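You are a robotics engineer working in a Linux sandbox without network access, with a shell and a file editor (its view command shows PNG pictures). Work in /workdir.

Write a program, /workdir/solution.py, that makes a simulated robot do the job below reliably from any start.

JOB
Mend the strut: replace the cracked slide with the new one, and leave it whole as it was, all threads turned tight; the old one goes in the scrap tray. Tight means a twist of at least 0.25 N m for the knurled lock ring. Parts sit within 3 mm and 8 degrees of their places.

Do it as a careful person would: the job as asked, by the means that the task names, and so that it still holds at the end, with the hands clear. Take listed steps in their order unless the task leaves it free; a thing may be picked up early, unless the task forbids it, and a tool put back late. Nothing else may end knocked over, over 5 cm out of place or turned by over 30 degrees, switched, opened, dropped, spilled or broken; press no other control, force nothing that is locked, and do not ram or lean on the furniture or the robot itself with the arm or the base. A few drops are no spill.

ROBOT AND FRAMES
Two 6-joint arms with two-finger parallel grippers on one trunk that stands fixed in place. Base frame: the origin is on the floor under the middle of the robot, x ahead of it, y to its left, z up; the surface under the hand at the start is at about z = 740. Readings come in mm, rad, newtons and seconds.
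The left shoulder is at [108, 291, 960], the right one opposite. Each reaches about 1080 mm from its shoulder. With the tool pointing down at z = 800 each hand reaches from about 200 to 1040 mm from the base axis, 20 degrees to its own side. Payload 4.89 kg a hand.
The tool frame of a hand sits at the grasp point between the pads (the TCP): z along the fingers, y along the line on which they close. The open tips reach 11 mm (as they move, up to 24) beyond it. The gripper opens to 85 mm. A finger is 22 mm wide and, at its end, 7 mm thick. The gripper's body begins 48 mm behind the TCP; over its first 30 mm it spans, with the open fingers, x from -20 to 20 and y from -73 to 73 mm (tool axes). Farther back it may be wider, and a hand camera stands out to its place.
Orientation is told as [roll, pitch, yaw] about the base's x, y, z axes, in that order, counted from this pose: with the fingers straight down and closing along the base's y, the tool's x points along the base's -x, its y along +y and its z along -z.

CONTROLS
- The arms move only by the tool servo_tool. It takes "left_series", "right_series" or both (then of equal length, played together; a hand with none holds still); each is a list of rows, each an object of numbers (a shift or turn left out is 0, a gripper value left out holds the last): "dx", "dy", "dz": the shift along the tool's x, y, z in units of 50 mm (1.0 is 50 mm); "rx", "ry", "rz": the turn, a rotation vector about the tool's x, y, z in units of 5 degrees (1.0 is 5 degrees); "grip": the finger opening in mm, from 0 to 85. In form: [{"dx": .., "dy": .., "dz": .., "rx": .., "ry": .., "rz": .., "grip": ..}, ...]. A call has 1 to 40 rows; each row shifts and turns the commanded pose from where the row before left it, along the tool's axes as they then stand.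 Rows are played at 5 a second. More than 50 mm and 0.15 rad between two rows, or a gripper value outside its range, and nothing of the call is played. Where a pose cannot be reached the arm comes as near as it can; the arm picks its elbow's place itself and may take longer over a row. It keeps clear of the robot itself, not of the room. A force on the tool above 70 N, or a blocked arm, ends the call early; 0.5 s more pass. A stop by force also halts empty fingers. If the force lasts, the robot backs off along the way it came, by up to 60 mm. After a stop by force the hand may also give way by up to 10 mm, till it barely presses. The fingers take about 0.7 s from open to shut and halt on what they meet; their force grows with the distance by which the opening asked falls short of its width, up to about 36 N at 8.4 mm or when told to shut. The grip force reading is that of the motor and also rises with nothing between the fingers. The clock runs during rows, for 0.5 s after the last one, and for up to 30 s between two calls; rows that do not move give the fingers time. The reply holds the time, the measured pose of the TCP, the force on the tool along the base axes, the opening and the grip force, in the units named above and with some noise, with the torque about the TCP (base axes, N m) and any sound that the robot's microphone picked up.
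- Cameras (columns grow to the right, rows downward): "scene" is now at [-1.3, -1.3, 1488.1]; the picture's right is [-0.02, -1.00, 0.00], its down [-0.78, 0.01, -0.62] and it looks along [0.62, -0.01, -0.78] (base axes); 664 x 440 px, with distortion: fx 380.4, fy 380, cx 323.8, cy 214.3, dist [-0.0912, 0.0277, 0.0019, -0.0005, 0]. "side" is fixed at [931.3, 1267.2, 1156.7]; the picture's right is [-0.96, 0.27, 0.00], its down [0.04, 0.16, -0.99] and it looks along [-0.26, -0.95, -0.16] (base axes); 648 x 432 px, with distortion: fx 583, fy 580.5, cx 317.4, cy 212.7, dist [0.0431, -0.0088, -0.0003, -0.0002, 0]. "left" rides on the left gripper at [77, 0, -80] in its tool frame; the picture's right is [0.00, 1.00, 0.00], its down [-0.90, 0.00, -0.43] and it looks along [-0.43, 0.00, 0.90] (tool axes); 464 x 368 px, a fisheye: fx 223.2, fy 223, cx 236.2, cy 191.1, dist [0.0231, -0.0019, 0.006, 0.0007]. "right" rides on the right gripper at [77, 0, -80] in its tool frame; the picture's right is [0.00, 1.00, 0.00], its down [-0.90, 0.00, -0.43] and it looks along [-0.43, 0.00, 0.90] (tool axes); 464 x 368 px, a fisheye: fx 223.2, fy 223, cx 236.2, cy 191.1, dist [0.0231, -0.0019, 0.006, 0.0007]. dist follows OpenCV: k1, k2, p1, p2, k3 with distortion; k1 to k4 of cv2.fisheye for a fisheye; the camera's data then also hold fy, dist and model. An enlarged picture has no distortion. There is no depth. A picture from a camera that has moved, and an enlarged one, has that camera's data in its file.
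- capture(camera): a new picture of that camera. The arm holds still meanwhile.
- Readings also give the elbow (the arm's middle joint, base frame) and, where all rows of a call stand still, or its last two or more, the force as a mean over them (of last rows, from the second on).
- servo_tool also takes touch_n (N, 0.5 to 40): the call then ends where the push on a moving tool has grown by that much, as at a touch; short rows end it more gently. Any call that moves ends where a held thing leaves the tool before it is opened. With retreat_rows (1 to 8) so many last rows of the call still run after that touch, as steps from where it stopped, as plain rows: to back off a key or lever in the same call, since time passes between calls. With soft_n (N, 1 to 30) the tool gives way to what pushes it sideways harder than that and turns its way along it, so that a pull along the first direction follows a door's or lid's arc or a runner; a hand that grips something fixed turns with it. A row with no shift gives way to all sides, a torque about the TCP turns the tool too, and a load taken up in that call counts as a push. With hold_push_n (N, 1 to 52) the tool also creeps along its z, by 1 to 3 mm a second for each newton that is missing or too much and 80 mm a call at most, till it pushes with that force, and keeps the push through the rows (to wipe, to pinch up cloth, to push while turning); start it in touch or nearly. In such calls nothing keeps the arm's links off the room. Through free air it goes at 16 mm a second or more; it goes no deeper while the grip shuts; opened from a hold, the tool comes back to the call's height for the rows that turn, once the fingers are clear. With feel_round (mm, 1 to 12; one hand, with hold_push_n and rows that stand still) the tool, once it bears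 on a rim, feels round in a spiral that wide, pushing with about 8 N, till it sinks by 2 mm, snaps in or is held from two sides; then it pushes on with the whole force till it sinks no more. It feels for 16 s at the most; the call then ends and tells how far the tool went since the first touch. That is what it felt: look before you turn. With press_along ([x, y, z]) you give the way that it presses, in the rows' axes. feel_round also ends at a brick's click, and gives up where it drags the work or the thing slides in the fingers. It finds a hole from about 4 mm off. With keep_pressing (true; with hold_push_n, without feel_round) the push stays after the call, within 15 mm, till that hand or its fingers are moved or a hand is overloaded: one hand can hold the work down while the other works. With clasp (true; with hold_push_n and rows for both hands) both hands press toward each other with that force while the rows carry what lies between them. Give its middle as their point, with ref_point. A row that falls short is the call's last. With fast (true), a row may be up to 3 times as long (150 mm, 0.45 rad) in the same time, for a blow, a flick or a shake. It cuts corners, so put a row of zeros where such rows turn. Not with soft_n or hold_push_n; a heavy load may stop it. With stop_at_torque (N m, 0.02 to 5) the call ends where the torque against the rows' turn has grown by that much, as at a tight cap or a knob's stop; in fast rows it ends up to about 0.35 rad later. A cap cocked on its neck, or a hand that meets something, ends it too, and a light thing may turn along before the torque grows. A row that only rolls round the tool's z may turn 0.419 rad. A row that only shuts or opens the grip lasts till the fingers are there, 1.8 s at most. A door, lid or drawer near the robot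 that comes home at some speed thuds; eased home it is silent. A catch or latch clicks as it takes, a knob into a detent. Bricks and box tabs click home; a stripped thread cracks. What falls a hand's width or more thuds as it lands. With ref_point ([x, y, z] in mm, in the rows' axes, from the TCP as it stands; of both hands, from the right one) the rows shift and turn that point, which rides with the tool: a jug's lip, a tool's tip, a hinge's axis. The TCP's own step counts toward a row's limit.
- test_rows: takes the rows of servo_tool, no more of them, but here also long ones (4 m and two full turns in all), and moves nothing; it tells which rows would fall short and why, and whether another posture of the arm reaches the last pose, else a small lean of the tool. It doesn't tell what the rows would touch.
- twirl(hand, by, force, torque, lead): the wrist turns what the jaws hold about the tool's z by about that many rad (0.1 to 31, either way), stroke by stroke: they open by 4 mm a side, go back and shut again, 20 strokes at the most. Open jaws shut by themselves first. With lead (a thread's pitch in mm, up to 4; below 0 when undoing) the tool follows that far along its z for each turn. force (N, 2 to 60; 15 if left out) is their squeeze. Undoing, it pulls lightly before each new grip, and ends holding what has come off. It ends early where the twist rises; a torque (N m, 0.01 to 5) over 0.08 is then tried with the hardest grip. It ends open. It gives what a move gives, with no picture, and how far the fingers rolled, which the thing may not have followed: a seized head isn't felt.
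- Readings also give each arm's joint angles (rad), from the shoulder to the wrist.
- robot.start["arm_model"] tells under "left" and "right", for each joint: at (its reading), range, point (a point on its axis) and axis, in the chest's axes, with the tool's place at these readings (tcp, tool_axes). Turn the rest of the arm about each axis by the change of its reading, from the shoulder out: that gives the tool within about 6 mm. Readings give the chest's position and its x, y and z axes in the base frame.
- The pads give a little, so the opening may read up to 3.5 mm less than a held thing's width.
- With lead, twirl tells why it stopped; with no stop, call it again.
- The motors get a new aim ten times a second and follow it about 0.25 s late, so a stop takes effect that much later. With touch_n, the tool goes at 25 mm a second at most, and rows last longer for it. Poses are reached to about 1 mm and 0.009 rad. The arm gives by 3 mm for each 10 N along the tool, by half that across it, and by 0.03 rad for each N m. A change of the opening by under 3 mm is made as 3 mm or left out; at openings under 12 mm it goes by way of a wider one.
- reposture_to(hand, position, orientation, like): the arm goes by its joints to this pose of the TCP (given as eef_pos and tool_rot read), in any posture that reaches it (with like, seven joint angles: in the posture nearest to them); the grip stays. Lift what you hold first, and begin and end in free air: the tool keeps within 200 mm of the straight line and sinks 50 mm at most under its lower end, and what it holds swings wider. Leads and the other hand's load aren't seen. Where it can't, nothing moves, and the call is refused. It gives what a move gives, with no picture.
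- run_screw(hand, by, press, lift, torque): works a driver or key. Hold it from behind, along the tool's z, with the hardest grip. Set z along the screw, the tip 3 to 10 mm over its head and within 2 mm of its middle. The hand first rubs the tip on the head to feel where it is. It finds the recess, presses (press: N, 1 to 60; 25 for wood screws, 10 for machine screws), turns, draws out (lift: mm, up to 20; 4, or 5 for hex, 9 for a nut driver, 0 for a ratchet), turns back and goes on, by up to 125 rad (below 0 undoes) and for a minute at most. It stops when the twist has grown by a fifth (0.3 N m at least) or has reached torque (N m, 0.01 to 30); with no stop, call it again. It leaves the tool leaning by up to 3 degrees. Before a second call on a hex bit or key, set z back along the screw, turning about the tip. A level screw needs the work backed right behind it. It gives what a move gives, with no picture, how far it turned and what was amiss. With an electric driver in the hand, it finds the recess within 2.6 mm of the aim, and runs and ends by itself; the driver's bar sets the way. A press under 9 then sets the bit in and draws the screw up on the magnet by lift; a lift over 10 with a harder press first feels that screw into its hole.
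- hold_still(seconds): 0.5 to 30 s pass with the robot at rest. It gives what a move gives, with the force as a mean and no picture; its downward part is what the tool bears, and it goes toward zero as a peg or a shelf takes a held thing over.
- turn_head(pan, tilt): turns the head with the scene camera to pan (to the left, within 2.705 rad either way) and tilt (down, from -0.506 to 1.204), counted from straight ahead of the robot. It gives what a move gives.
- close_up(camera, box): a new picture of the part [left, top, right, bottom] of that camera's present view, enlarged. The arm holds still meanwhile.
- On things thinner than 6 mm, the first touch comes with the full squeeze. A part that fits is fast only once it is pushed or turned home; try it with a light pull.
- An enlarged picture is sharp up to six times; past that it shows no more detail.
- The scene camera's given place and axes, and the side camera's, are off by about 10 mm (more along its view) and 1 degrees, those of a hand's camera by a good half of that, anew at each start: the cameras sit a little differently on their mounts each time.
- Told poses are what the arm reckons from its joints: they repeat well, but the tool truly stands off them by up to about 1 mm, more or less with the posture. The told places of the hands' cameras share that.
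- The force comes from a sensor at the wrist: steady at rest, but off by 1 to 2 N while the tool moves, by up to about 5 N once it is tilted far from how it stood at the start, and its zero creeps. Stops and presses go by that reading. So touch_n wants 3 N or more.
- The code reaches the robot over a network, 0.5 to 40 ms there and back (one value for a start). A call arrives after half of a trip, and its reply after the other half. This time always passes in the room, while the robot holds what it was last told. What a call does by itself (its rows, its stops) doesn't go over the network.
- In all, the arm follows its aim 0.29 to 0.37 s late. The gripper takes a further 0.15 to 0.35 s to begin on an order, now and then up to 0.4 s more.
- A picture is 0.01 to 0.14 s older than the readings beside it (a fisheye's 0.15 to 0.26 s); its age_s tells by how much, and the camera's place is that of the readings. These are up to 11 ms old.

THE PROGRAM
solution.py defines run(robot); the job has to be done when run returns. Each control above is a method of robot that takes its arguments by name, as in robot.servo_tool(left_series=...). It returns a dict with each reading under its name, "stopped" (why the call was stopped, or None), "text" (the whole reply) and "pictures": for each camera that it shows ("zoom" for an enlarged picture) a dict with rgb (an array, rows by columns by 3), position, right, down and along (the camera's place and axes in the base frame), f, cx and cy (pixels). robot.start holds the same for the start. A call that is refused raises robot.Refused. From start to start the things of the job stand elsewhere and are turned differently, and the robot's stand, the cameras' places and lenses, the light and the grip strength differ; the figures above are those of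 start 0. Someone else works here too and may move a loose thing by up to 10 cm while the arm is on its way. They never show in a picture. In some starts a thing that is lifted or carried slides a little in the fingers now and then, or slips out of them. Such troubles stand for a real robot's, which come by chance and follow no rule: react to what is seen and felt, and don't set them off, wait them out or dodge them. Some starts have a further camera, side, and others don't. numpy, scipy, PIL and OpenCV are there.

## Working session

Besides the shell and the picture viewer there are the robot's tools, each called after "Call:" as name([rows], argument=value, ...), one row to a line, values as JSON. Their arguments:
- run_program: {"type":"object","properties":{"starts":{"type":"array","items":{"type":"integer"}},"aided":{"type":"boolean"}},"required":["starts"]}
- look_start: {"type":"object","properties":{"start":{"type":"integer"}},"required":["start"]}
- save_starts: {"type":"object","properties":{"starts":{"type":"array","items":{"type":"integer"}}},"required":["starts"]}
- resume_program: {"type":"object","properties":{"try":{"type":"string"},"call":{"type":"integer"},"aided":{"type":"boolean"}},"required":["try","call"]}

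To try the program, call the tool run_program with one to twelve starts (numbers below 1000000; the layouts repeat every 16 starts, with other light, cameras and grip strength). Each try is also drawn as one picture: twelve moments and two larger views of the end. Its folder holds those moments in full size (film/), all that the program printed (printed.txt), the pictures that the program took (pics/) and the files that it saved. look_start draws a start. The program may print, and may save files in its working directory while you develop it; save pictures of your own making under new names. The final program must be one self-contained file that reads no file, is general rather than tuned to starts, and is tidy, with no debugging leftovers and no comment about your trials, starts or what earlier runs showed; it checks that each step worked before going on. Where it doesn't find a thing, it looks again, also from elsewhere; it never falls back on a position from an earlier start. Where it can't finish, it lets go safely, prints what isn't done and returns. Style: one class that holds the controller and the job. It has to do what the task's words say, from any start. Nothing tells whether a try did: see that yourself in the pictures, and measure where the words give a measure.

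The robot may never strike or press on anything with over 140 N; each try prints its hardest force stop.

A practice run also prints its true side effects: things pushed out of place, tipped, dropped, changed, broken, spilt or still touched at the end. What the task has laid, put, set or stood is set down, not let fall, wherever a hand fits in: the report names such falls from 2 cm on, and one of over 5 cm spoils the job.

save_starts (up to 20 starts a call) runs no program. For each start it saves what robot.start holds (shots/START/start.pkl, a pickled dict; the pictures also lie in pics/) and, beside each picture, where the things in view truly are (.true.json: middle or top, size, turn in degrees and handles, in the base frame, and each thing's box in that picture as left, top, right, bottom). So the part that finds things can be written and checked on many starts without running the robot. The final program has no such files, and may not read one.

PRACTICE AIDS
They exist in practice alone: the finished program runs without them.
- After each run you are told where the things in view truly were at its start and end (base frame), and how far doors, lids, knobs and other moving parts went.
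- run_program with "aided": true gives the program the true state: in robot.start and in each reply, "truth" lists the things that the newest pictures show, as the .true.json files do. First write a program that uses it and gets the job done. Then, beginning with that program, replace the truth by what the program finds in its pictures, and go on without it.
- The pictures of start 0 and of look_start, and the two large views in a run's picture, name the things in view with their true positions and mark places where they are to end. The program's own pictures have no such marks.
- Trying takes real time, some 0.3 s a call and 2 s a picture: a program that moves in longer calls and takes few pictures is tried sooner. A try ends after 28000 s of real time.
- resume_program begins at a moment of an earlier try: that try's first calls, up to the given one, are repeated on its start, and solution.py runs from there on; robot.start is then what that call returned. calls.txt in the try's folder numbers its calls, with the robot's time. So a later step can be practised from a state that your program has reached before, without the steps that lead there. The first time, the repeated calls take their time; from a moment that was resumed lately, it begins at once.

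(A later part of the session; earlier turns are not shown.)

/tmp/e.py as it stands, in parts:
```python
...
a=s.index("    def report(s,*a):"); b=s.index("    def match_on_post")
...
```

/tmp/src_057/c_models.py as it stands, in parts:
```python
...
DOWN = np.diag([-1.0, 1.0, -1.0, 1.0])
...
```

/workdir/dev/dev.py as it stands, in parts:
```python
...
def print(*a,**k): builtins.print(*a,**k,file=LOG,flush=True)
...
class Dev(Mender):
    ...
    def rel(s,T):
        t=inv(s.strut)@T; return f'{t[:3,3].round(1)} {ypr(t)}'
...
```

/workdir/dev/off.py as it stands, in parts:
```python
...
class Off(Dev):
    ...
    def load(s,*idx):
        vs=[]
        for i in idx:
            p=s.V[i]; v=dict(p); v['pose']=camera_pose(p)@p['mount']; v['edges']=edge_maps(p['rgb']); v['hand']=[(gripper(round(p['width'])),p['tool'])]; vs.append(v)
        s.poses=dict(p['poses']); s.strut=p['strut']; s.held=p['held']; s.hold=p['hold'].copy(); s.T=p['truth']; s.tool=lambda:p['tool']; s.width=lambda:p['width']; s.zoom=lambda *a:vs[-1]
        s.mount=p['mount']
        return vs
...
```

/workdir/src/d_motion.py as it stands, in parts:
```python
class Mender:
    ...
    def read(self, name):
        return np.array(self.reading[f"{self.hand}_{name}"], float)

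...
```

```bash
cd /workdir; awk '/install tube/{f=1} f' runs/059_start98/log.txt | cut -c1-175 | head -150
```

```text
== 540s install tube
    loose tube 0.29 [27.6 -1.9 70.9] [ 0.7  0.3 -5.4] err [ 257.3 -169.7   56.6] 94 tilt 36
    loose tube 0.32 [27.6 -0.4 70.3] [0.2 0.1 2. ] err [ 257.3 -169.    56.3] 93 tilt 36
    loose tube 0.32 [27.5 -0.4 73.1] [0.2 0.9 1.7] err [ 257.2 -169.    57.9] 93 tilt 36
    seated tube 0.29 [28.  -0.7 68.2] [ 0.2 -0.1  0.4] err [ 257.7 -169.3   54.5] 93 tilt 36
    loose tube 0.33 [27.2 -1.  73.8] [ 0.6  0.3 -2.7] err [ 256.9 -169.    59.5] 94 tilt 36
    loose tube 0.32 [27.2 -1.1 73.6] [ 0.6  0.2 -2.8] err [ 256.9 -169.    59.4] 94 tilt 36
    loose tube 0.31 [ 26.7  -3.9 105.5] [ -1.    2.8 -17.6] err [ 256.3 -174.5   86.9] 92 tilt 36
    seated tube 0.27 [27.8 -0.6 68.1] [ 0.2 -0.1  0.3] err [ 257.5 -169.3   54.5] 93 tilt 36
tube: the tube can't be found
658.6   RECOVER held None: p [130.   -1.4 315.8] [-89.9   0.1  -0.3] F [-0.8  0.9  0.2] Mz 0.01 w 33.3 
== 665s install tube
    loose tube 0.32 [27.1 -0.8 75. ] [ 0.5  0.5 -2.3] err [ 256.8 -168.9   60.4] 94 tilt 36
    loose tube 0.32 [27.1 -0.8 74.6] [ 0.5  0.3 -2.3] err [ 256.9 -168.9   60.2] 94 tilt 36
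    loose tube 0.33 [27.1 -0.8 74.8] [ 0.5  0.4 -2.3] err [ 256.9 -168.9   60.3] 94 tilt 36
    seated tube 0.25 [28.7 -0.5 68.1] [ 0.1 -0.   0.3] err [ 258.4 -169.3   54.3] 93 tilt 36
    loose tube 0.35 [27.2 -1.  72.3] [ 0.5  0.3 -2.3] err [ 257.  -169.2   57.9] 93 tilt 36
    loose tube 0.35 [27.2 -1.  71.9] [ 0.5  0.2 -2.2] err [ 256.9 -169.2   57.7] 93 tilt 36
    loose tube 0.30 [26.9 -0.7 77.8] [ 0.4  1.8 -3.8] err [ 256.6 -169.    61.1] 93 tilt 36
    seated tube 0.27 [27.7 -0.5 68.1] [ 0.1 -0.1  0.4] err [ 257.4 -169.3   54.4] 93 tilt 36
tube: the tube can't be found
810.0   RECOVER held None: p [130.1  -1.3 316.2] [-89.9  -0.2  -0.2] F [ 0.6  0.9 -0.3] Mz 0.02 w 47.3 
== 816s install tube
    loose tube 0.33 [27. -1. 73.] [ 0.5 -0.1 -2.5] err [ 256.8 -169.1   59.3] 94 tilt 36
    loose tube 0.28 [27.  -0.5 72.5] [ 0.4 -0.1  0.5] err [ 256.8 -168.9   58.9] 93 tilt 36
    loose tube 0.31 [26.9 -0.9 74.7] [ 0.5  0.4 -3. ] err [ 256.7 -169.    60.2] 94 tilt 36
    seated tube 0.23 [28.6 -0.6 68.1] [0.1 0.  0.4] err [ 258.4 -169.4   54.2] 93 tilt 36
    loose tube 0.31 [27.4 -1.7 71.7] [ 0.6  0.1 -4.1] err [ 257.2 -169.6   57.7] 94 tilt 36
    loose tube 0.30 [27.4 -0.3 71.8] [0.2 0.2 2.6] err [ 257.2 -168.9   57.6] 93 tilt 36
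    loose tube 0.28 [26.9  1.3 91. ] [ -0.5   2.8 -17.1] err [ 256.6 -168.4   72.7] 93 tilt 36
    seated tube 0.30 [27.9 -0.9 68.1] [ 0.1 -0.1  0.5] err [ 257.6 -169.6   54.4] 93 tilt 36
tube: the tube can't be found
949.4   RECOVER held None: p [129.7  -0.5 315.1] [-89.6   0.1  -0. ] F [ 0.1 -0.1 -0.2] Mz 0.02 w 61.1 
== 956s install tube
    loose tube 0.32 [26.9 -0.8 75. ] [ 0.5  0.8 -2.7] err [ 256.6 -169.    59.8] 93 tilt 36
    loose tube 0.32 [26.9 -0.8 74.5] [ 0.5  0.7 -3.1] err [ 256.7 -169.    59.6] 93 tilt 36
    loose tube 0.32 [27.  -0.8 74.1] [ 0.5  0.6 -2.4] err [ 256.7 -169.    59.3] 93 tilt 36
    seated tube 0.27 [27.8 -0.5 68.1] [ 0.1 -0.1  0.3] err [ 257.6 -169.3   54.4] 93 tilt 36
    loose tube 0.32 [27.1 -1.1 73.3] [ 0.6  0.  -2.4] err [ 256.8 -169.    59.4] 94 tilt 36
    loose tube 0.28 [27.  -0.1 70.3] [0.1 0.5 3.4] err [ 256.7 -168.9   55.5] 93 tilt 36
    loose tube 0.33 [27.1 -1.1 73.1] [ 0.6 -0.1 -2.3] err [ 256.8 -169.    59.3] 94 tilt 36
    seated tube 0.28 [27.7 -0.8 68.1] [ 0.2 -0.1  0.5] err [ 257.5 -169.4   54.4] 93 tilt 36
tube: the tube can't be found
1118.5   RECOVER held None: p [129.5  -2.2 315.8] [-90.   -0.2  -0.2] F [-0.6  0.3 -0.1] Mz 0.02 w 75.1 
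== 1125s install tube
    loose tube 0.29 [26.7 -1.1 73.9] [ 0.6  0.1 -3.8] err [ 256.4 -169.    59.9] 94 tilt 36
    loose tube 0.29 [26.7 -1.1 74.3] [ 0.6  0.2 -4. ] err [ 256.4 -169.    60.1] 94 tilt 36
    loose tube 0.30 [26.8 -1.1 72.6] [ 0.6 -0.3 -2.2] err [ 256.5 -169.    59.2] 94 tilt 36
    seated tube 0.24 [28.7 -0.7 68.2] [ 0.3 -0.   0.4] err [ 258.5 -169.2   54.3] 93 tilt 36
    loose tube 0.32 [27.  -0.9 72.8] [ 0.3  1.  -2.1] err [ 256.7 -169.3   57.4] 93 tilt 36
    loose tube 0.32 [26.9 -0.8 74.5] [ 0.4  1.3 -2.5] err [ 256.6 -169.2   58.5] 93 tilt 36
    loose tube 0.32 [26.7 -0.7 78.3] [ 0.3  2.3 -3.2] err [ 256.3 -169.1   60.6] 93 tilt 36
    seated tube 0.26 [27.6 -0.4 68.1] [ 0.1 -0.1  0.3] err [ 257.4 -169.2   54.3] 93 tilt 36
tube: the tube can't be found
1279.3   RECOVER held None: p [129.9  -1.7 315.6] [-89.7  -0.1  -0.2] F [-0.3  0.5  0.1] Mz 0.01 w 85.3 
== 1286s install tube
    loose tube 0.31 [26.8 -0.7 75.3] [ 0.5  0.6 -2.8] err [ 256.5 -168.8   60.4] 94 tilt 36
    loose tube 0.31 [27.3 -0.9 70.6] [ 0.2 -3.  -1.7] err [ 256.9 -169.5   61.6] 93 tilt 36
    loose tube 0.31 [26.8 -0.7 75.2] [ 0.5  0.6 -2.7] err [ 256.5 -168.8   60.4] 94 tilt 36
    seated tube 0.21 [28.6 -0.6 68.1] [0.1 0.  0.4] err [ 258.3 -169.4   54.2] 93 tilt 36
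    loose tube 0.33 [27.  -0.9 72. ] [ 0.4  0.9 -2.4] err [ 256.7 -169.3   56.7] 93 tilt 36
    loose tube 0.33 [27.1 -0.9 72.9] [ 0.6 -0.  -2.7] err [ 256.9 -168.8   59.2] 94 tilt 36
    loose tube 0.32 [27.1 -0.8 74.1] [ 0.5  0.3 -3.1] err [ 256.8 -168.9   59.7] 94 tilt 36
    seated tube 0.28 [27.9 -0.7 68.2] [ 0.2 -0.1  0.5] err [ 257.6 -169.3   54.4] 93 tilt 36
tube: the tube can't be found
1436.9   RECOVER held None: p [129.1  -2.4 316.2] [-89.9   0.2  -0. ] F [ 0.2  0.8 -0. ] Mz 0.04 w 85.3 
== 1443s install tube
    loose tube 0.34 [27.3 -1.  72.2] [ 0.5 -0.2 -2.3] err [ 257.1 -169.1   58.7] 94 tilt 36
    loose tube 0.34 [27.3 -1.  71.9] [ 0.5 -0.3 -2.3] err [ 257.1 -169.1   58.5] 94 tilt 36
    loose tube 0.31 [27.7 -1.  71.8] [ 1.3 -2.7 -1.9] err [ 257.3 -167.9   62.4] 94 tilt 36
    seated tube 0.28 [27.7 -0.7 68.2] [ 0.2 -0.1  0.4] err [ 257.5 -169.3   54.4] 93 tilt 36
    loose tube 0.33 [27.1 -0.9 73.4] [ 0.4  1.  -2.5] err [ 256.8 -169.2   57.8] 93 tilt 36
    loose tube 0.33 [26.9 -0.8 75.2] [ 0.4  1.5 -2.6] err [ 256.6 -169.1   58.9] 93 tilt 36
    loose tube 0.33 [27.  -0.8 75. ] [ 0.4  1.4 -2.5] err [ 256.7 -169.1   58.8] 93 tilt 36
    seated tube 0.26 [27.7 -0.3 68.1] [ 0.1 -0.1  0.2] err [ 257.5 -169.1   54.4] 93 tilt 36
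tube: the tube can't be found
1593.8   RECOVER held None: p [129.7  -2.4 315.6] [-89.8   0.1  -0. ] F [ 0.2 -0.5  1.4] Mz 0.03 w 85.3 
== 1600s install tube
    loose tube 0.28 [26.8 -0.2 70.9] [0.1 0.6 1.9] err [ 256.5 -169.    56.1] 93 tilt 36
    loose tube 0.28 [26.7 -0.2 74.7] [0.3 0.6 2.3] err [ 256.5 -168.6   60. ] 93 tilt 36
    loose tube 0.26 [27.  -2.1 70.6] [ 0.9 -0.7 -7.1] err [ 256.7 -169.6   57.9] 94 tilt 36
    seated tube 0.22 [28.6 -0.5 68.1] [0.1 0.1 0.3] err [ 258.3 -169.4   54.1] 93 tilt 36
    loose tube 0.30 [27.2 -1.2 73. ] [ 0.6  0.3 -3.2] err [ 257.  -169.2   58.6] 94 tilt 36
    loose tube 0.30 [27.2 -1.2 73.2] [ 0.6  0.4 -3.3] err [ 257.  -169.2   58.7] 94 tilt 36
    loose tube 0.31 [ 26.6  -3.6 104.2] [ -1.9   2.2 -14.7] err [ 256.3 -175.7   86.7] 91 tilt 36
    seated tube 0.27 [27.7 -0.7 68.1] [ 0.2 -0.1  0.5] err [ 257.5 -169.3   54.4] 93 tilt 36
tube: the tube can't be found
1704.0   RECOVER held None: p [129.9  -2.7 315.8] [-90.    0.2  -0.2] F [0.1 0.5 1. ] Mz 0.02 w 85.3 
Traceback (most recent call last):
  File "solution.py", line 1996, in guarded
    try: f()
         ~^^
  File "solution.py", line 1861, in work
    self.mend()
    ~~~~~~~~~^^
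  File "solution.py", line 1869, in mend
    raise RuntimeError(f"too many tries with the {step[1]}")
RuntimeError: too many tries with the tube

cpu 270 t 1709.7 rss 479
```

```bash
cd /workdir && awk '/install tube/{exit} 1' runs/059_start98/log.txt | awk '/remove tube/{f=1} f' | cut -c1-190 | head -60; echo; awk '/install pin/{f=1} f' runs/059_start100/log.txt | cut -c1-170 | grep -v "^    loose" | head -60
```

```text
== 283s remove tube
    loose tube 0.50 [28.2  0.9 70.4] [-0.   3.4  3.8] err [-2.2 -1.1 -3.9] 1 tilt 0
    seated tube 0.49 [29.7  1.  68.5] [-0.3 -0.1 -0.6] err [-0.6 -1.4  0. ] 1 tilt 0
    sight tube [29.7  1.  68.5] [-0.3 -0.1 -0.6] err [-0.6 -1.4  0. ] 1 tilt 0
306.1   play LOST : p [-135.6  120.5   78.7] [-90.   16.2  -0.2] F [-0.3  0.  -0.3] Mz -0.01 w 0.0 heard: thud | stopped in row 22 (right hand): the held thing left the tool; the comm
tube: the tube has left the fingers
306.1   RECOVER held tube: p [-135.6  120.5   78.7] [-90.   16.2  -0.2] F [-0.3  0.  -0.3] Mz -0.01 w 0.0 heard: thud | stopped in row 22 (right hand): the held thing left the tool; the comm
    loose tube 0.27 [26.2  0.5 69.4] [-0.1 -0.2  4.1] err [ 255.9 -168.7   55.8] 93 tilt 36
    loose tube 0.30 [26.5 -1.8 74.1] [  0.9  -0.4 -11.5] err [ 256.2 -169.3   60.8] 94 tilt 36
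    loose tube 0.29 [26.5 -2.  72.6] [  1.   -0.9 -10.5] err [ 256.2 -169.4   60.1] 94 tilt 36
    seated tube 0.24 [29.2 -0.4 68. ] [-0.1  0.1  0.3] err [ 259.  -169.5   54. ] 93 tilt 36
tube: the tube can't be found
399.4   RECOVER held None: p [130.9  -2.1 315.5] [-89.7   0.1   0.1] F [-0.6  1.1 -0.1] Mz 0.01 w 40.0 
== 406s scrap old slide
    post old slide 0.71 [-0.7 -0.1 52.1] [-0.1 -0.   0.2] err [-0.2 -1.1 -0.6] -0 tilt 0
    sight old slide [-0.7 -0.1 52.1] [-0.1 -0.   0.2] err [-0.2 -1.1 -0.6] -0 tilt 0
445.6   ease f3 short 4.3: p [-275.3  -47.1   34.3] [-0.  25.1 -0.1] F [-0.8  0.4 -0.1] Mz -0.01 w 19.2 
    loose old slide 0.76 [-315.   -48.1    4.2] [-0.3  0.2  0.1] err [-0.5 -1.2 -0.8] -0 tilt 0
    sight old slide [-315.   -48.1    4.2] [-0.3  0.2  0.1] err [-0.5 -1.2 -0.8] -0 tilt 0
== 463s install new slide
    rearrange new slide
    loose new slide 0.68 [144.1 127.3  -0. ] [84.5  0.1  0.4] err [ 0.3 -0.9 -0.7] -1 tilt 0
    sight new slide [144.1 127.3  -0. ] [84.5  0.1  0.4] err [ 0.3 -0.9 -0.7] -1 tilt 0
497.5   ease f3 short 4.0: p [ 90.3 185.1  34.6] [-89.7  -0.2  -0.2] F [0.  0.6 0.2] Mz 0.02 w 32.5 
    loose new slide 0.73 [ 90.2 183.6   0.3] [-90.4   0.1   0.1] err [-0.2 -1.  -0.5] -0 tilt 0
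    sight new slide [ 90.2 183.6   0.3] [-90.4   0.1   0.1] err [-0.2 -1.  -0.5] -0 tilt 0
534.4   ease f3 short 4.3: p [40.2  0.  81.3] [-0.4 25.  -0.1] F [-1.4  3.8  0.2] Mz -0.12 w 19.2 
    post new slide 0.72 [ 0.1 -0.5 52.1] [-0.4  0.1  0.3] err [-0.4 -0.6 -0.7] 1 tilt 0
    sight new slide [ 0.1 -0.5 52.1] [-0.4  0.1  0.3] err [-0.4 -0.6 -0.7] 1 tilt 0

== 496s install pin
    sight pin [-28.4  90.3   7.7] [ 0.6 -0.1  0.6] err [-1.1  0.3  0.7] 1 tilt 90
  DROP pin [-45.3  26.9  49.9] [-8.6  0.  -0.2]
pin: dropped on purpose
517.6   RECOVER held pin: p [-40.6  57.9  95.9] [-98.7  -8.1  -0.1] F [-0.2 -1.  -1.1] Mz 0.0 w 22.4 
    HUNT pin [-37.3  47.4  19.4] [-103.     0.2    0.5] err [-0.5  0.3  0.3] 180 tilt 90
== 542s install pin
    rearrange pin
559.7   ease f8 short 52.0: p [-27.7  60.2  49.3] [-59.8 -23.4   0.7] F [-3.4  6.7 11.4] Mz 0.03 w 0.0 
    NOT THERE pin
    seated pin 0.03 [28.9  1.  67.8] [ 0.4 -0.   0.1] err [ 49.3 -45.9  53.7] -58 tilt 62
pin: the pin can't be found
670.0   RECOVER held None: p [ 31.9  -5.2 207.2] [-89.8  -0.1   0.1] F [ 0.1 -0.5  0.5] Mz 0.0 w 72.4 
== 674s install pin
    seated pin 0.03 [29.1  1.1 67.8] [ 0.3 -0.   0. ] err [ 49.4 -45.9  53.7] -58 tilt 62
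    seated pin 0.03 [29.1  1.1 67.8] [ 0.3 -0.   0. ] err [ 49.4 -45.9  53.7] -58 tilt 62
pin: the pin can't be found
768.0   RECOVER held None: p [ 32.1  -4.4 207.6] [-90.   -0.2   0.1] F [ 0.  -0.4  0.5] Mz 0.01 w 85.2 
== 772s install pin
    seated pin 0.03 [29.1  0.5 67.9] [ 0.3 -0.  -3.6] err [ 49.5 -46.5  53.1] -58 tilt 62
    seated pin 0.03 [29.2  0.9 67.9] [ 0.3 -0.   0.1] err [ 49.5 -46.1  53.7] -58 tilt 62
pin: the pin can't be found
876.2   RECOVER held None: p [ 32.6  -5.2 207.8] [-90.   -0.    0.2] F [ 0.  -1.1  0.8] Mz 0.01 w 85.2 
== 880s install pin
    seated pin 0.03 [29.1  1.1 67.8] [ 0.4 -0.   0. ] err [ 49.4 -45.9  53.7] -58 tilt 62
    seated pin 0.03 [29.2  0.7 67.9] [ 0.3 -0.  -3.9] err [ 49.5 -46.3  53. ] -58 tilt 62
pin: the pin can't be found
975.7   RECOVER held None: p [ 32.6  -4.1 207.6] [-89.9   0.2   0.1] F [-0.6 -1.3  0.2] Mz 0.01 w 85.2 
== 980s install pin
    seated pin 0.03 [29.1  1.1 67.8] [ 0.4 -0.   0.1] err [ 49.4 -45.9  53.7] -58 tilt 62
    seated pin 0.03 [30.5  1.  67.8] [-0.2  0.  -0. ] err [ 50.9 -46.   53.7] -58 tilt 62
pin: the pin can't be found
1075.0   RECOVER held None: p [ 31.3  -5.1 207.6] [-89.9  -0.1   0.1] F [-0.5 -1.   0.6] Mz 0.0 w 85.2 
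== 1079s install pin
    seated pin 0.03 [29.1  1.  67.9] [ 0.3 -0.  -0.1] err [ 49.5 -46.   53.7] -58 tilt 62
    seated pin 0.03 [29.1  0.8 67.9] [ 0.4 -0.   0.1] err [ 49.4 -46.2  53.7] -58 tilt 62
pin: the pin can't be found
1186.0   RECOVER held None: p [ 32.4  -4.9 207.6] [-89.8   0.2   0.2] F [-0.1 -1.5  1.1] Mz 0.01 w 85.2 
== 1190s install pin
    seated pin 0.03 [29.2  0.8 67.9] [ 0.3 -0.   0.2] err [ 49.6 -46.2  53.7] -58 tilt 62
    seated pin 0.03 [29.2  1.1 67.8] [ 0.3 -0.   0.1] err [ 49.5 -45.9  53.7] -58 tilt 62
pin: the pin can't be found
1286.5   RECOVER held None: p [ 32.7  -5.4 207. ] [-90.   -0.    0.2] F [-0.4 -1.5  1. ] Mz 0.02 w 85.2 
Traceback (most recent call last):
  File "solution.py", line 1996, in guarded
    try: f()
         ~^^
  File "solution.py", line 1861, in work
    self.mend()
    ~~~~~~~~~^^
  File "solution.py", line 1869, in mend
    raise RuntimeError(f"too many tries with the {step[1]}")
RuntimeError: too many tries with the pin

cpu 121 t 1290.4 rss 480
```

View /workdir/runs/059_start98/film.png

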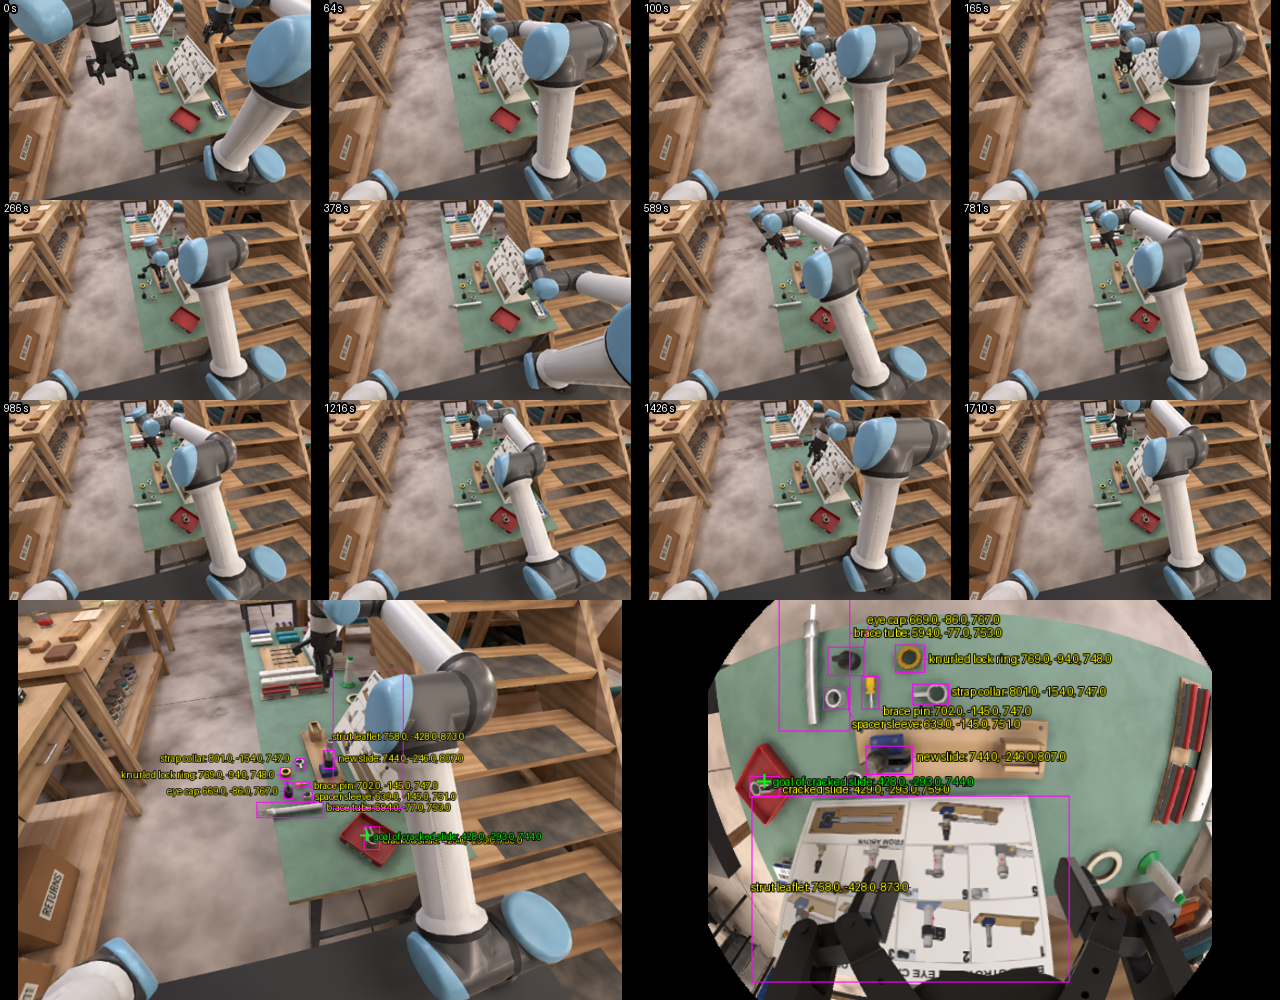

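```bash
cd /workdir && awk '/NOT THERE pin/{f=1} f' runs/059_start100/log.txt | cut -c1-170 | head -16; cat > dev/t42.py <<'EOF'
exec(open('/workdir/dev/off.py').read())
import builtins; print=builtins.print
m=Off('059_start100')
I=[i for i,v in enumerate(m.V) if 'pin' in v['tag'] and 'install' in v['tag'] and 'pin' not in v['poses']]
print(I[:30]); ims=[]
for i in I[5:13]:
    v=m.load(i)[0]; print(i,v['rgb'].shape,m.rel(v['tool']@DOWN),round(v['f']))
    ims.append(cv2.resize(v['rgb'],(400,400)))
cv2.imwrite('/workdir/view/a.png',np.vstack([np.hstack(ims[:4]),np.hstack(ims[4:])])[...,::-1])
EOF
python3 dev/t42.py; sed -n '/^def edge_scores/,/^def refine/p;/^def sweep/,/^def [a-z]*(/p' src/b_vision.py
```

```text
    NOT THERE pin
    loose pin 0.23 [ 0.2 27.4 10.1] [41.3 -0.2 -2.4] err [ 13.6 -22.3  -4.5] -17 tilt 62
    loose pin 0.28 [-29.   67.2   7.8] [-149.8   -0.4    5.1] err [-3.3  0.3 -5.4] 152 tilt 62
    loose pin 0.18 [-15.5  46.2  34.9] [ 32.2  -2.5 -90.9] err [  5.4 -11.4  10.1] -26 tilt 62
    loose pin 0.19 [-15.5  46.2  34.9] [-57.8  -0.9 -87.5] err [  5.4 -11.4  10.1] -116 tilt 62
    loose pin 0.19 [ 38.4 167.2   8.2] [-171.8   -0.1    0.7] err [60.3 98.9 -5.8] 130 tilt 62
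    loose pin 0.13 [ 38.8 150.2   8.2] [-107.8   -0.     0.7] err [69.4 89.3 -5.9] -166 tilt 62
    loose pin 0.15 [ 37.6 154.3  36.8] [ 88.5   2.1 -89. ] err [57.8 96.3 12. ] 30 tilt 62
    loose pin 0.11 [ 37.2 154.3  36.8] [-145.5   -2.9  -88.6] err [57.3 96.1 12. ] 156 tilt 62
    loose pin 0.05 [269.9  44.   19.6] [90.9  2.2 -0.4] err [279.6 -13.9   5.4] 33 tilt 62
    loose pin 0.06 [243.8  27.9  16.1] [162.    0.7   3.9] err [260.9 -40.    2.6] 104 tilt 62
    loose pin 0.04 [251.5  46.5  47.7] [-80.5  -1.4 -87.5] err [272.4 -11.4  22.8] -138 tilt 62
    loose pin 0.04 [251.9  46.4  48.1] [137.1   3.3 -88.3] err [272.6 -11.9  23.3] 79 tilt 62
    loose pin 0.07 [-303.6    5.2    5. ] [59.2  1.3  0.7] err [-292.4  -47.    -9. ] 1 tilt 62
    loose pin 0.06 [-327.    17.9    7.8] [-123.6    0.1    0.2] err [-297.7  -45.7   -6.3] 178 tilt 62
    loose pin 0.03 [-328.9   25.5   37.2] [-15.3  -0.4 -88.4] err [-308.3  -31.9   12.3] -73 tilt 62
[53, 54, 55, 56, 59, 60, 61, 62, 63, 64, 65, 66, 67, 68, 69, 70, 71, 72, 73, 74, 75, 76, 77, 78, 79, 80, 81, 82, 83, 84]
60 (368, 464, 3) [-20.2  76.6 309.5] [-89.8  -0.2  -0.2] 223
61 (464, 464, 3) [-28.2  50.9 150.6] [ -0.5 -11.6   2.7] 721
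62 (464, 464, 3) [-15.5  37.7 150.5] [-90.3  -0.1  -0.2] 726
63 (464, 464, 3) [ 67.6 139.6 150.1] [-0.4  0.1 -0.2] 727
64 (464, 464, 3) [ 52.8 120.1 151. ] [-89.9   0.1  -0.3] 727
65 (464, 464, 3) [274.8  34.6 161.7] [-0.1  0.2 -0.3] 721
66 (464, 464, 3) [260.4  15.2 163.1] [-90.   -0.1  -0.2] 726
67 (464, 464, 3) [-317.9    8.2  152.1] [-0.2  0.1  0.1] 733
def edge_scores(views, body, pose, others, shifts, slack, colour=None, most=120):
    """For each shift of the pose, the share of its outline that has an edge within about slack mm, by that colour."""
    total, count = np.zeros(len(shifts)), 0
    for view in views:
        index, normals = outline(view, body, pose, others, most)
        back = inv(view["pose"])
        points = apply(back @ pose, body.points[index])
        width = np.maximum(slack * view["f"] / norm(points, axis=1), 1.5)
        pixels = project(view, points + (shifts @ back[:3, :3].T)[:, None])
        hits = np.exp(-0.5 * (lookup(view, pixels, normals, view["edges"][1]) / width) ** 2)
        if colour:
            hits *= 0.3 + 0.7 * lookup(view, pixels, normals, spread_colour(view, colour))
        total += hits.sum(1)
        count += len(index)
    return total / max(count, 20)


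def refine(views, body, pose, others, spread, pivot, slack=2.0, mount_spread=np.zeros(6)):
def sweep(views, pattern, centre, reach, yaws, cell=5, keep=1, things=()):
    """The likeliest (score, pose) of a pattern on the bench; a pattern lists a thing's (colour, height, places)."""
    pad = int(max(norm(places, axis=1).max() for _, _, places in pattern) / cell) + 1
    grid = plane_grid(centre, reach + pad * cell, cell)
    size = len(grid) - 2 * pad
    maps = [seen_mean(colour_at(views, colour, grid + [0, 0, height], things)) for colour, height, _ in pattern]
    scores, best_yaw = np.zeros((size, size)), np.zeros((size, size))
    for yaw in yaws:
        score = np.ones((size, size))
        for layer, (_, _, places) in zip(maps, pattern):
            offsets = np.round(places @ frame(yaw=yaw)[:2, :2].T / cell).astype(int) + pad
            score *= 0.1 + sum(layer[i:i + size, j:j + size] for i, j in offsets) / len(offsets)
        best_yaw[score > scores] = yaw
        scores = np.maximum(scores, score)
    grid, found = grid[pad:-pad, pad:-pad], []
    for _ in range(keep):
        top = np.unravel_index(scores.argmax(), scores.shape)
        found.append((scores[top] ** (1 / len(pattern)) - 0.1, frame(grid[top], best_yaw[top])))
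        scores[norm(grid - grid[top], axis=2) < 35] = 0
    return found
```

View /workdir/view/a.png

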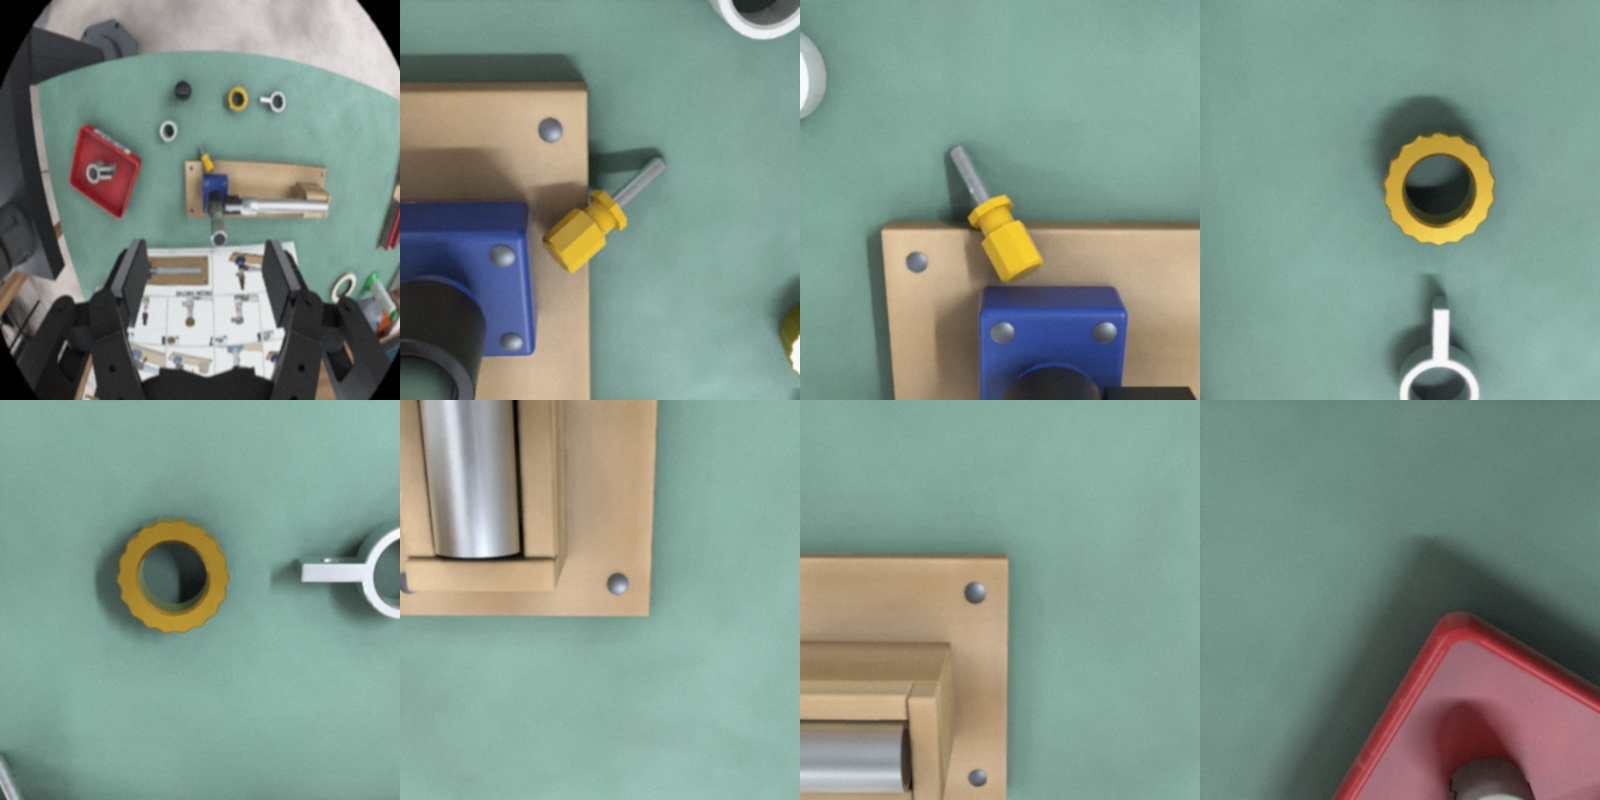

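```bash
cd /workdir; ls; wc -l src/*
```

```text
__pycache__
dev
mk.sh
mont.py
pics
runs
shots
show.sh
solution.py
src
start0
view
  127 src/a_geometry.py
  248 src/b_vision.py
  279 src/c_models.py
  242 src/d_motion.py
  109 src/e_survey.py
  512 src/f_parts.py
  372 src/g_job.py
   11 src/h_run.py
 1900 total
```

```bash
cd /workdir; cat src/e_survey*
```

```text
    # ------------------------------------------------------------ getting to know the bench

    def at(self, *point):
        return apply(self.strut, point)

    def heading(self):
        return yaw_of(self.strut)

    def park_arm(self, hand):
        """Draws an arm back and aside, as far as it stays on the robot's side of the bench."""
        self.use(hand)
        for y in range(275 if self.strut is None else 450, 150, -25):
            place = (345, self.side() * y, 1250)
            if self.strut is None or apply(inv(self.strut), place)[1] > FAR_EDGE + 150:
                break
        self.go(frame(place) @ DOWN, grip=85)

    def find_strut(self):
        """Finds the strut and the leaflet with the head's camera, and chooses the arm."""
        picture = self.robot.start["pictures"]["scene"]
        for pan, tilt in ((0, 0.85), (0.45, 0.8), (-0.45, 0.8), (0, 0.6), (None, None)):
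            views = [dict(picture, pose=camera_pose(picture), hand=[], gain=balance(picture["rgb"]))]
            score, pose = sweep(views, PATTERNS["stand"], (700, 0, BENCH), 700, range(0, 360, 5))[0]
            if score > 0.55:
                break
            if pan is None:
                raise RuntimeError("the strut is not in sight")
            self.park_arm("left")
            self.park_arm("right")
            self.robot.turn_head(pan=pan, tilt=tilt)
            picture = self.robot.capture(camera="scene")["pictures"]["scene"]
        self.strut = self.poses["stand"] = pose
        self.poses["leaflet"] = sweep(views, PATTERNS["leaflet"], pose[:3, 3], 500, range(0, 360, 4))[0][1]
        idle, busy = ("right", "left") if pose[1, 3] > 0 else ("left", "right")
        self.park_arm(idle)
        self.use(busy)
        self.glance()
        self.gain = None

    def fit_strut(self, views, slack):
        """Refines the strut's pose together with the camera's place on its mount."""
        self.strut, mount = refine(views, WHOLE, self.strut, [], [10, 10, 0.7, 0.001, 0.001, 0.05], self.strut, slack,
                                   np.array([6, 6, 6, 0.012, 0.012, 0.012]))
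        self.remount(views, mount)
        self.poses.update({name: self.seat(name) for name in ["stand", *STACK]})
        self.poses["pin"] = self.seat("pin") @ SAG

    def remount(self, views, correction):
        self.mount = self.mount @ correction
        for view in views:
            view["pose"] = view["pose"] @ correction

    def seat(self, name):
        return self.strut @ frame(SEATS[name])

    def survey(self):
        """Measures the strut, calibrates the hand's camera on it, and maps the bench. Returns the wide pictures."""
        views = [self.look_at(self.at(90, 0, 50), 400, self.heading() + turn) for turn in (90, 0, -90, 180)]
        views = [view for view in views if view]
        if len(views) < 2:
            raise RuntimeError("the arm can't get over the strut")
        rows, seen, yaws = [], [], self.heading() + np.arange(-24, 25, 2)
        for view in views:
            _, pose = sweep([view], PATTERNS["stand"], self.at(0, 0, 0), 70, yaws, cell=2)[0]
            pose, _ = refine([view], WHOLE, pose, [], [5, 5, 5, 0.01, 0.01, 0.05], pose, 4)
            rows.append(np.c_[np.eye(2), -view["pose"][:2, :2]])
            seen.append(pose)
        solution = np.linalg.lstsq(np.vstack(rows), np.concatenate([pose[:2, 3] for pose in seen]), rcond=None)[0]
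        self.strut = frame((*solution[:2], BENCH), yaw_of(np.mean(seen, axis=0)))
        self.remount(views, frame((*solution[2:], 0)))
        self.fit_strut(views, 5)
        wide = [self.look_at(self.at(u, 40, 0), 450, self.heading() + turn) for u, turn in ((380, 0), (-200, -90))]
        wide = views + [view for view in wide if view]
        self.find_furniture("leaflet", wide)
        self.find_furniture("tray", wide)
        looks = [((200, 0, 50), 220, -90, 170, 0), ((10, 0, 90), 230, -90, 200, -20),
                 ((10, 0, 90), 230, 0, 200, -5), ((20, 0, 90), 240, 90, 200, 15)]
        near = [self.look_at(self.at(*point), distance, self.heading() + turn, size, pitch)
                for point, distance, turn, size, pitch in looks]
        near = [view for view in near if view]
        before = self.mount
        self.fit_strut(views + near, 2)
        for view in wide[len(views):]:
            view["pose"] = view["pose"] @ inv(before) @ self.mount
        if edge_scores(near, WHOLE, self.strut, [], STILL, 0.5)[0] < 0.25:
            raise RuntimeError("the strut does not look as expected")
        self.map_mat(wide)
        return wide

    def find_furniture(self, name, views):
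        score, pose = sweep(views, PATTERNS[name], self.at(0, -50, 0), 450, range(0, 360, 3), cell=4)[0]
        if score > 0.5:
            self.poses[name], _ = refine(views, SHAPES[name], pose, self.things(name), [5, 5, 0, 0, 0, 0.05], pose, 4)
        return score > 0.5

    def map_mat(self, views):
        """Maps the bench's top, and for each place on it how far the bare mat reaches from there."""
        grid = apply(self.strut, plane_grid((0, 0, 0), MAP, CELL))
        bare = np.nan_to_num(colour_at(views, "mat", grid)).max(0) > 0.6
        bare = np.pad(bare[1:-1, 1:-1], 1).astype(np.uint8)
        self.room = CELL * cv2.distanceTransform(bare, cv2.DIST_L2, 5)
        rim = max(cv2.findContours(bare, cv2.RETR_EXTERNAL, cv2.CHAIN_APPROX_SIMPLE)[0], key=cv2.contourArea)
        self.bench = cv2.erode(cv2.fillConvexPoly(np.zeros_like(bare), cv2.convexHull(rim), 1), np.ones((9, 9)))

    def on_map(self, chart, points):
        """The least value that a map of the bench has under the points."""
        cells = (np.clip(apply(inv(self.strut), points)[:, :2], -MAP, MAP) + MAP) / CELL
        return chart[tuple(cells.round().astype(int).T)].min()
```

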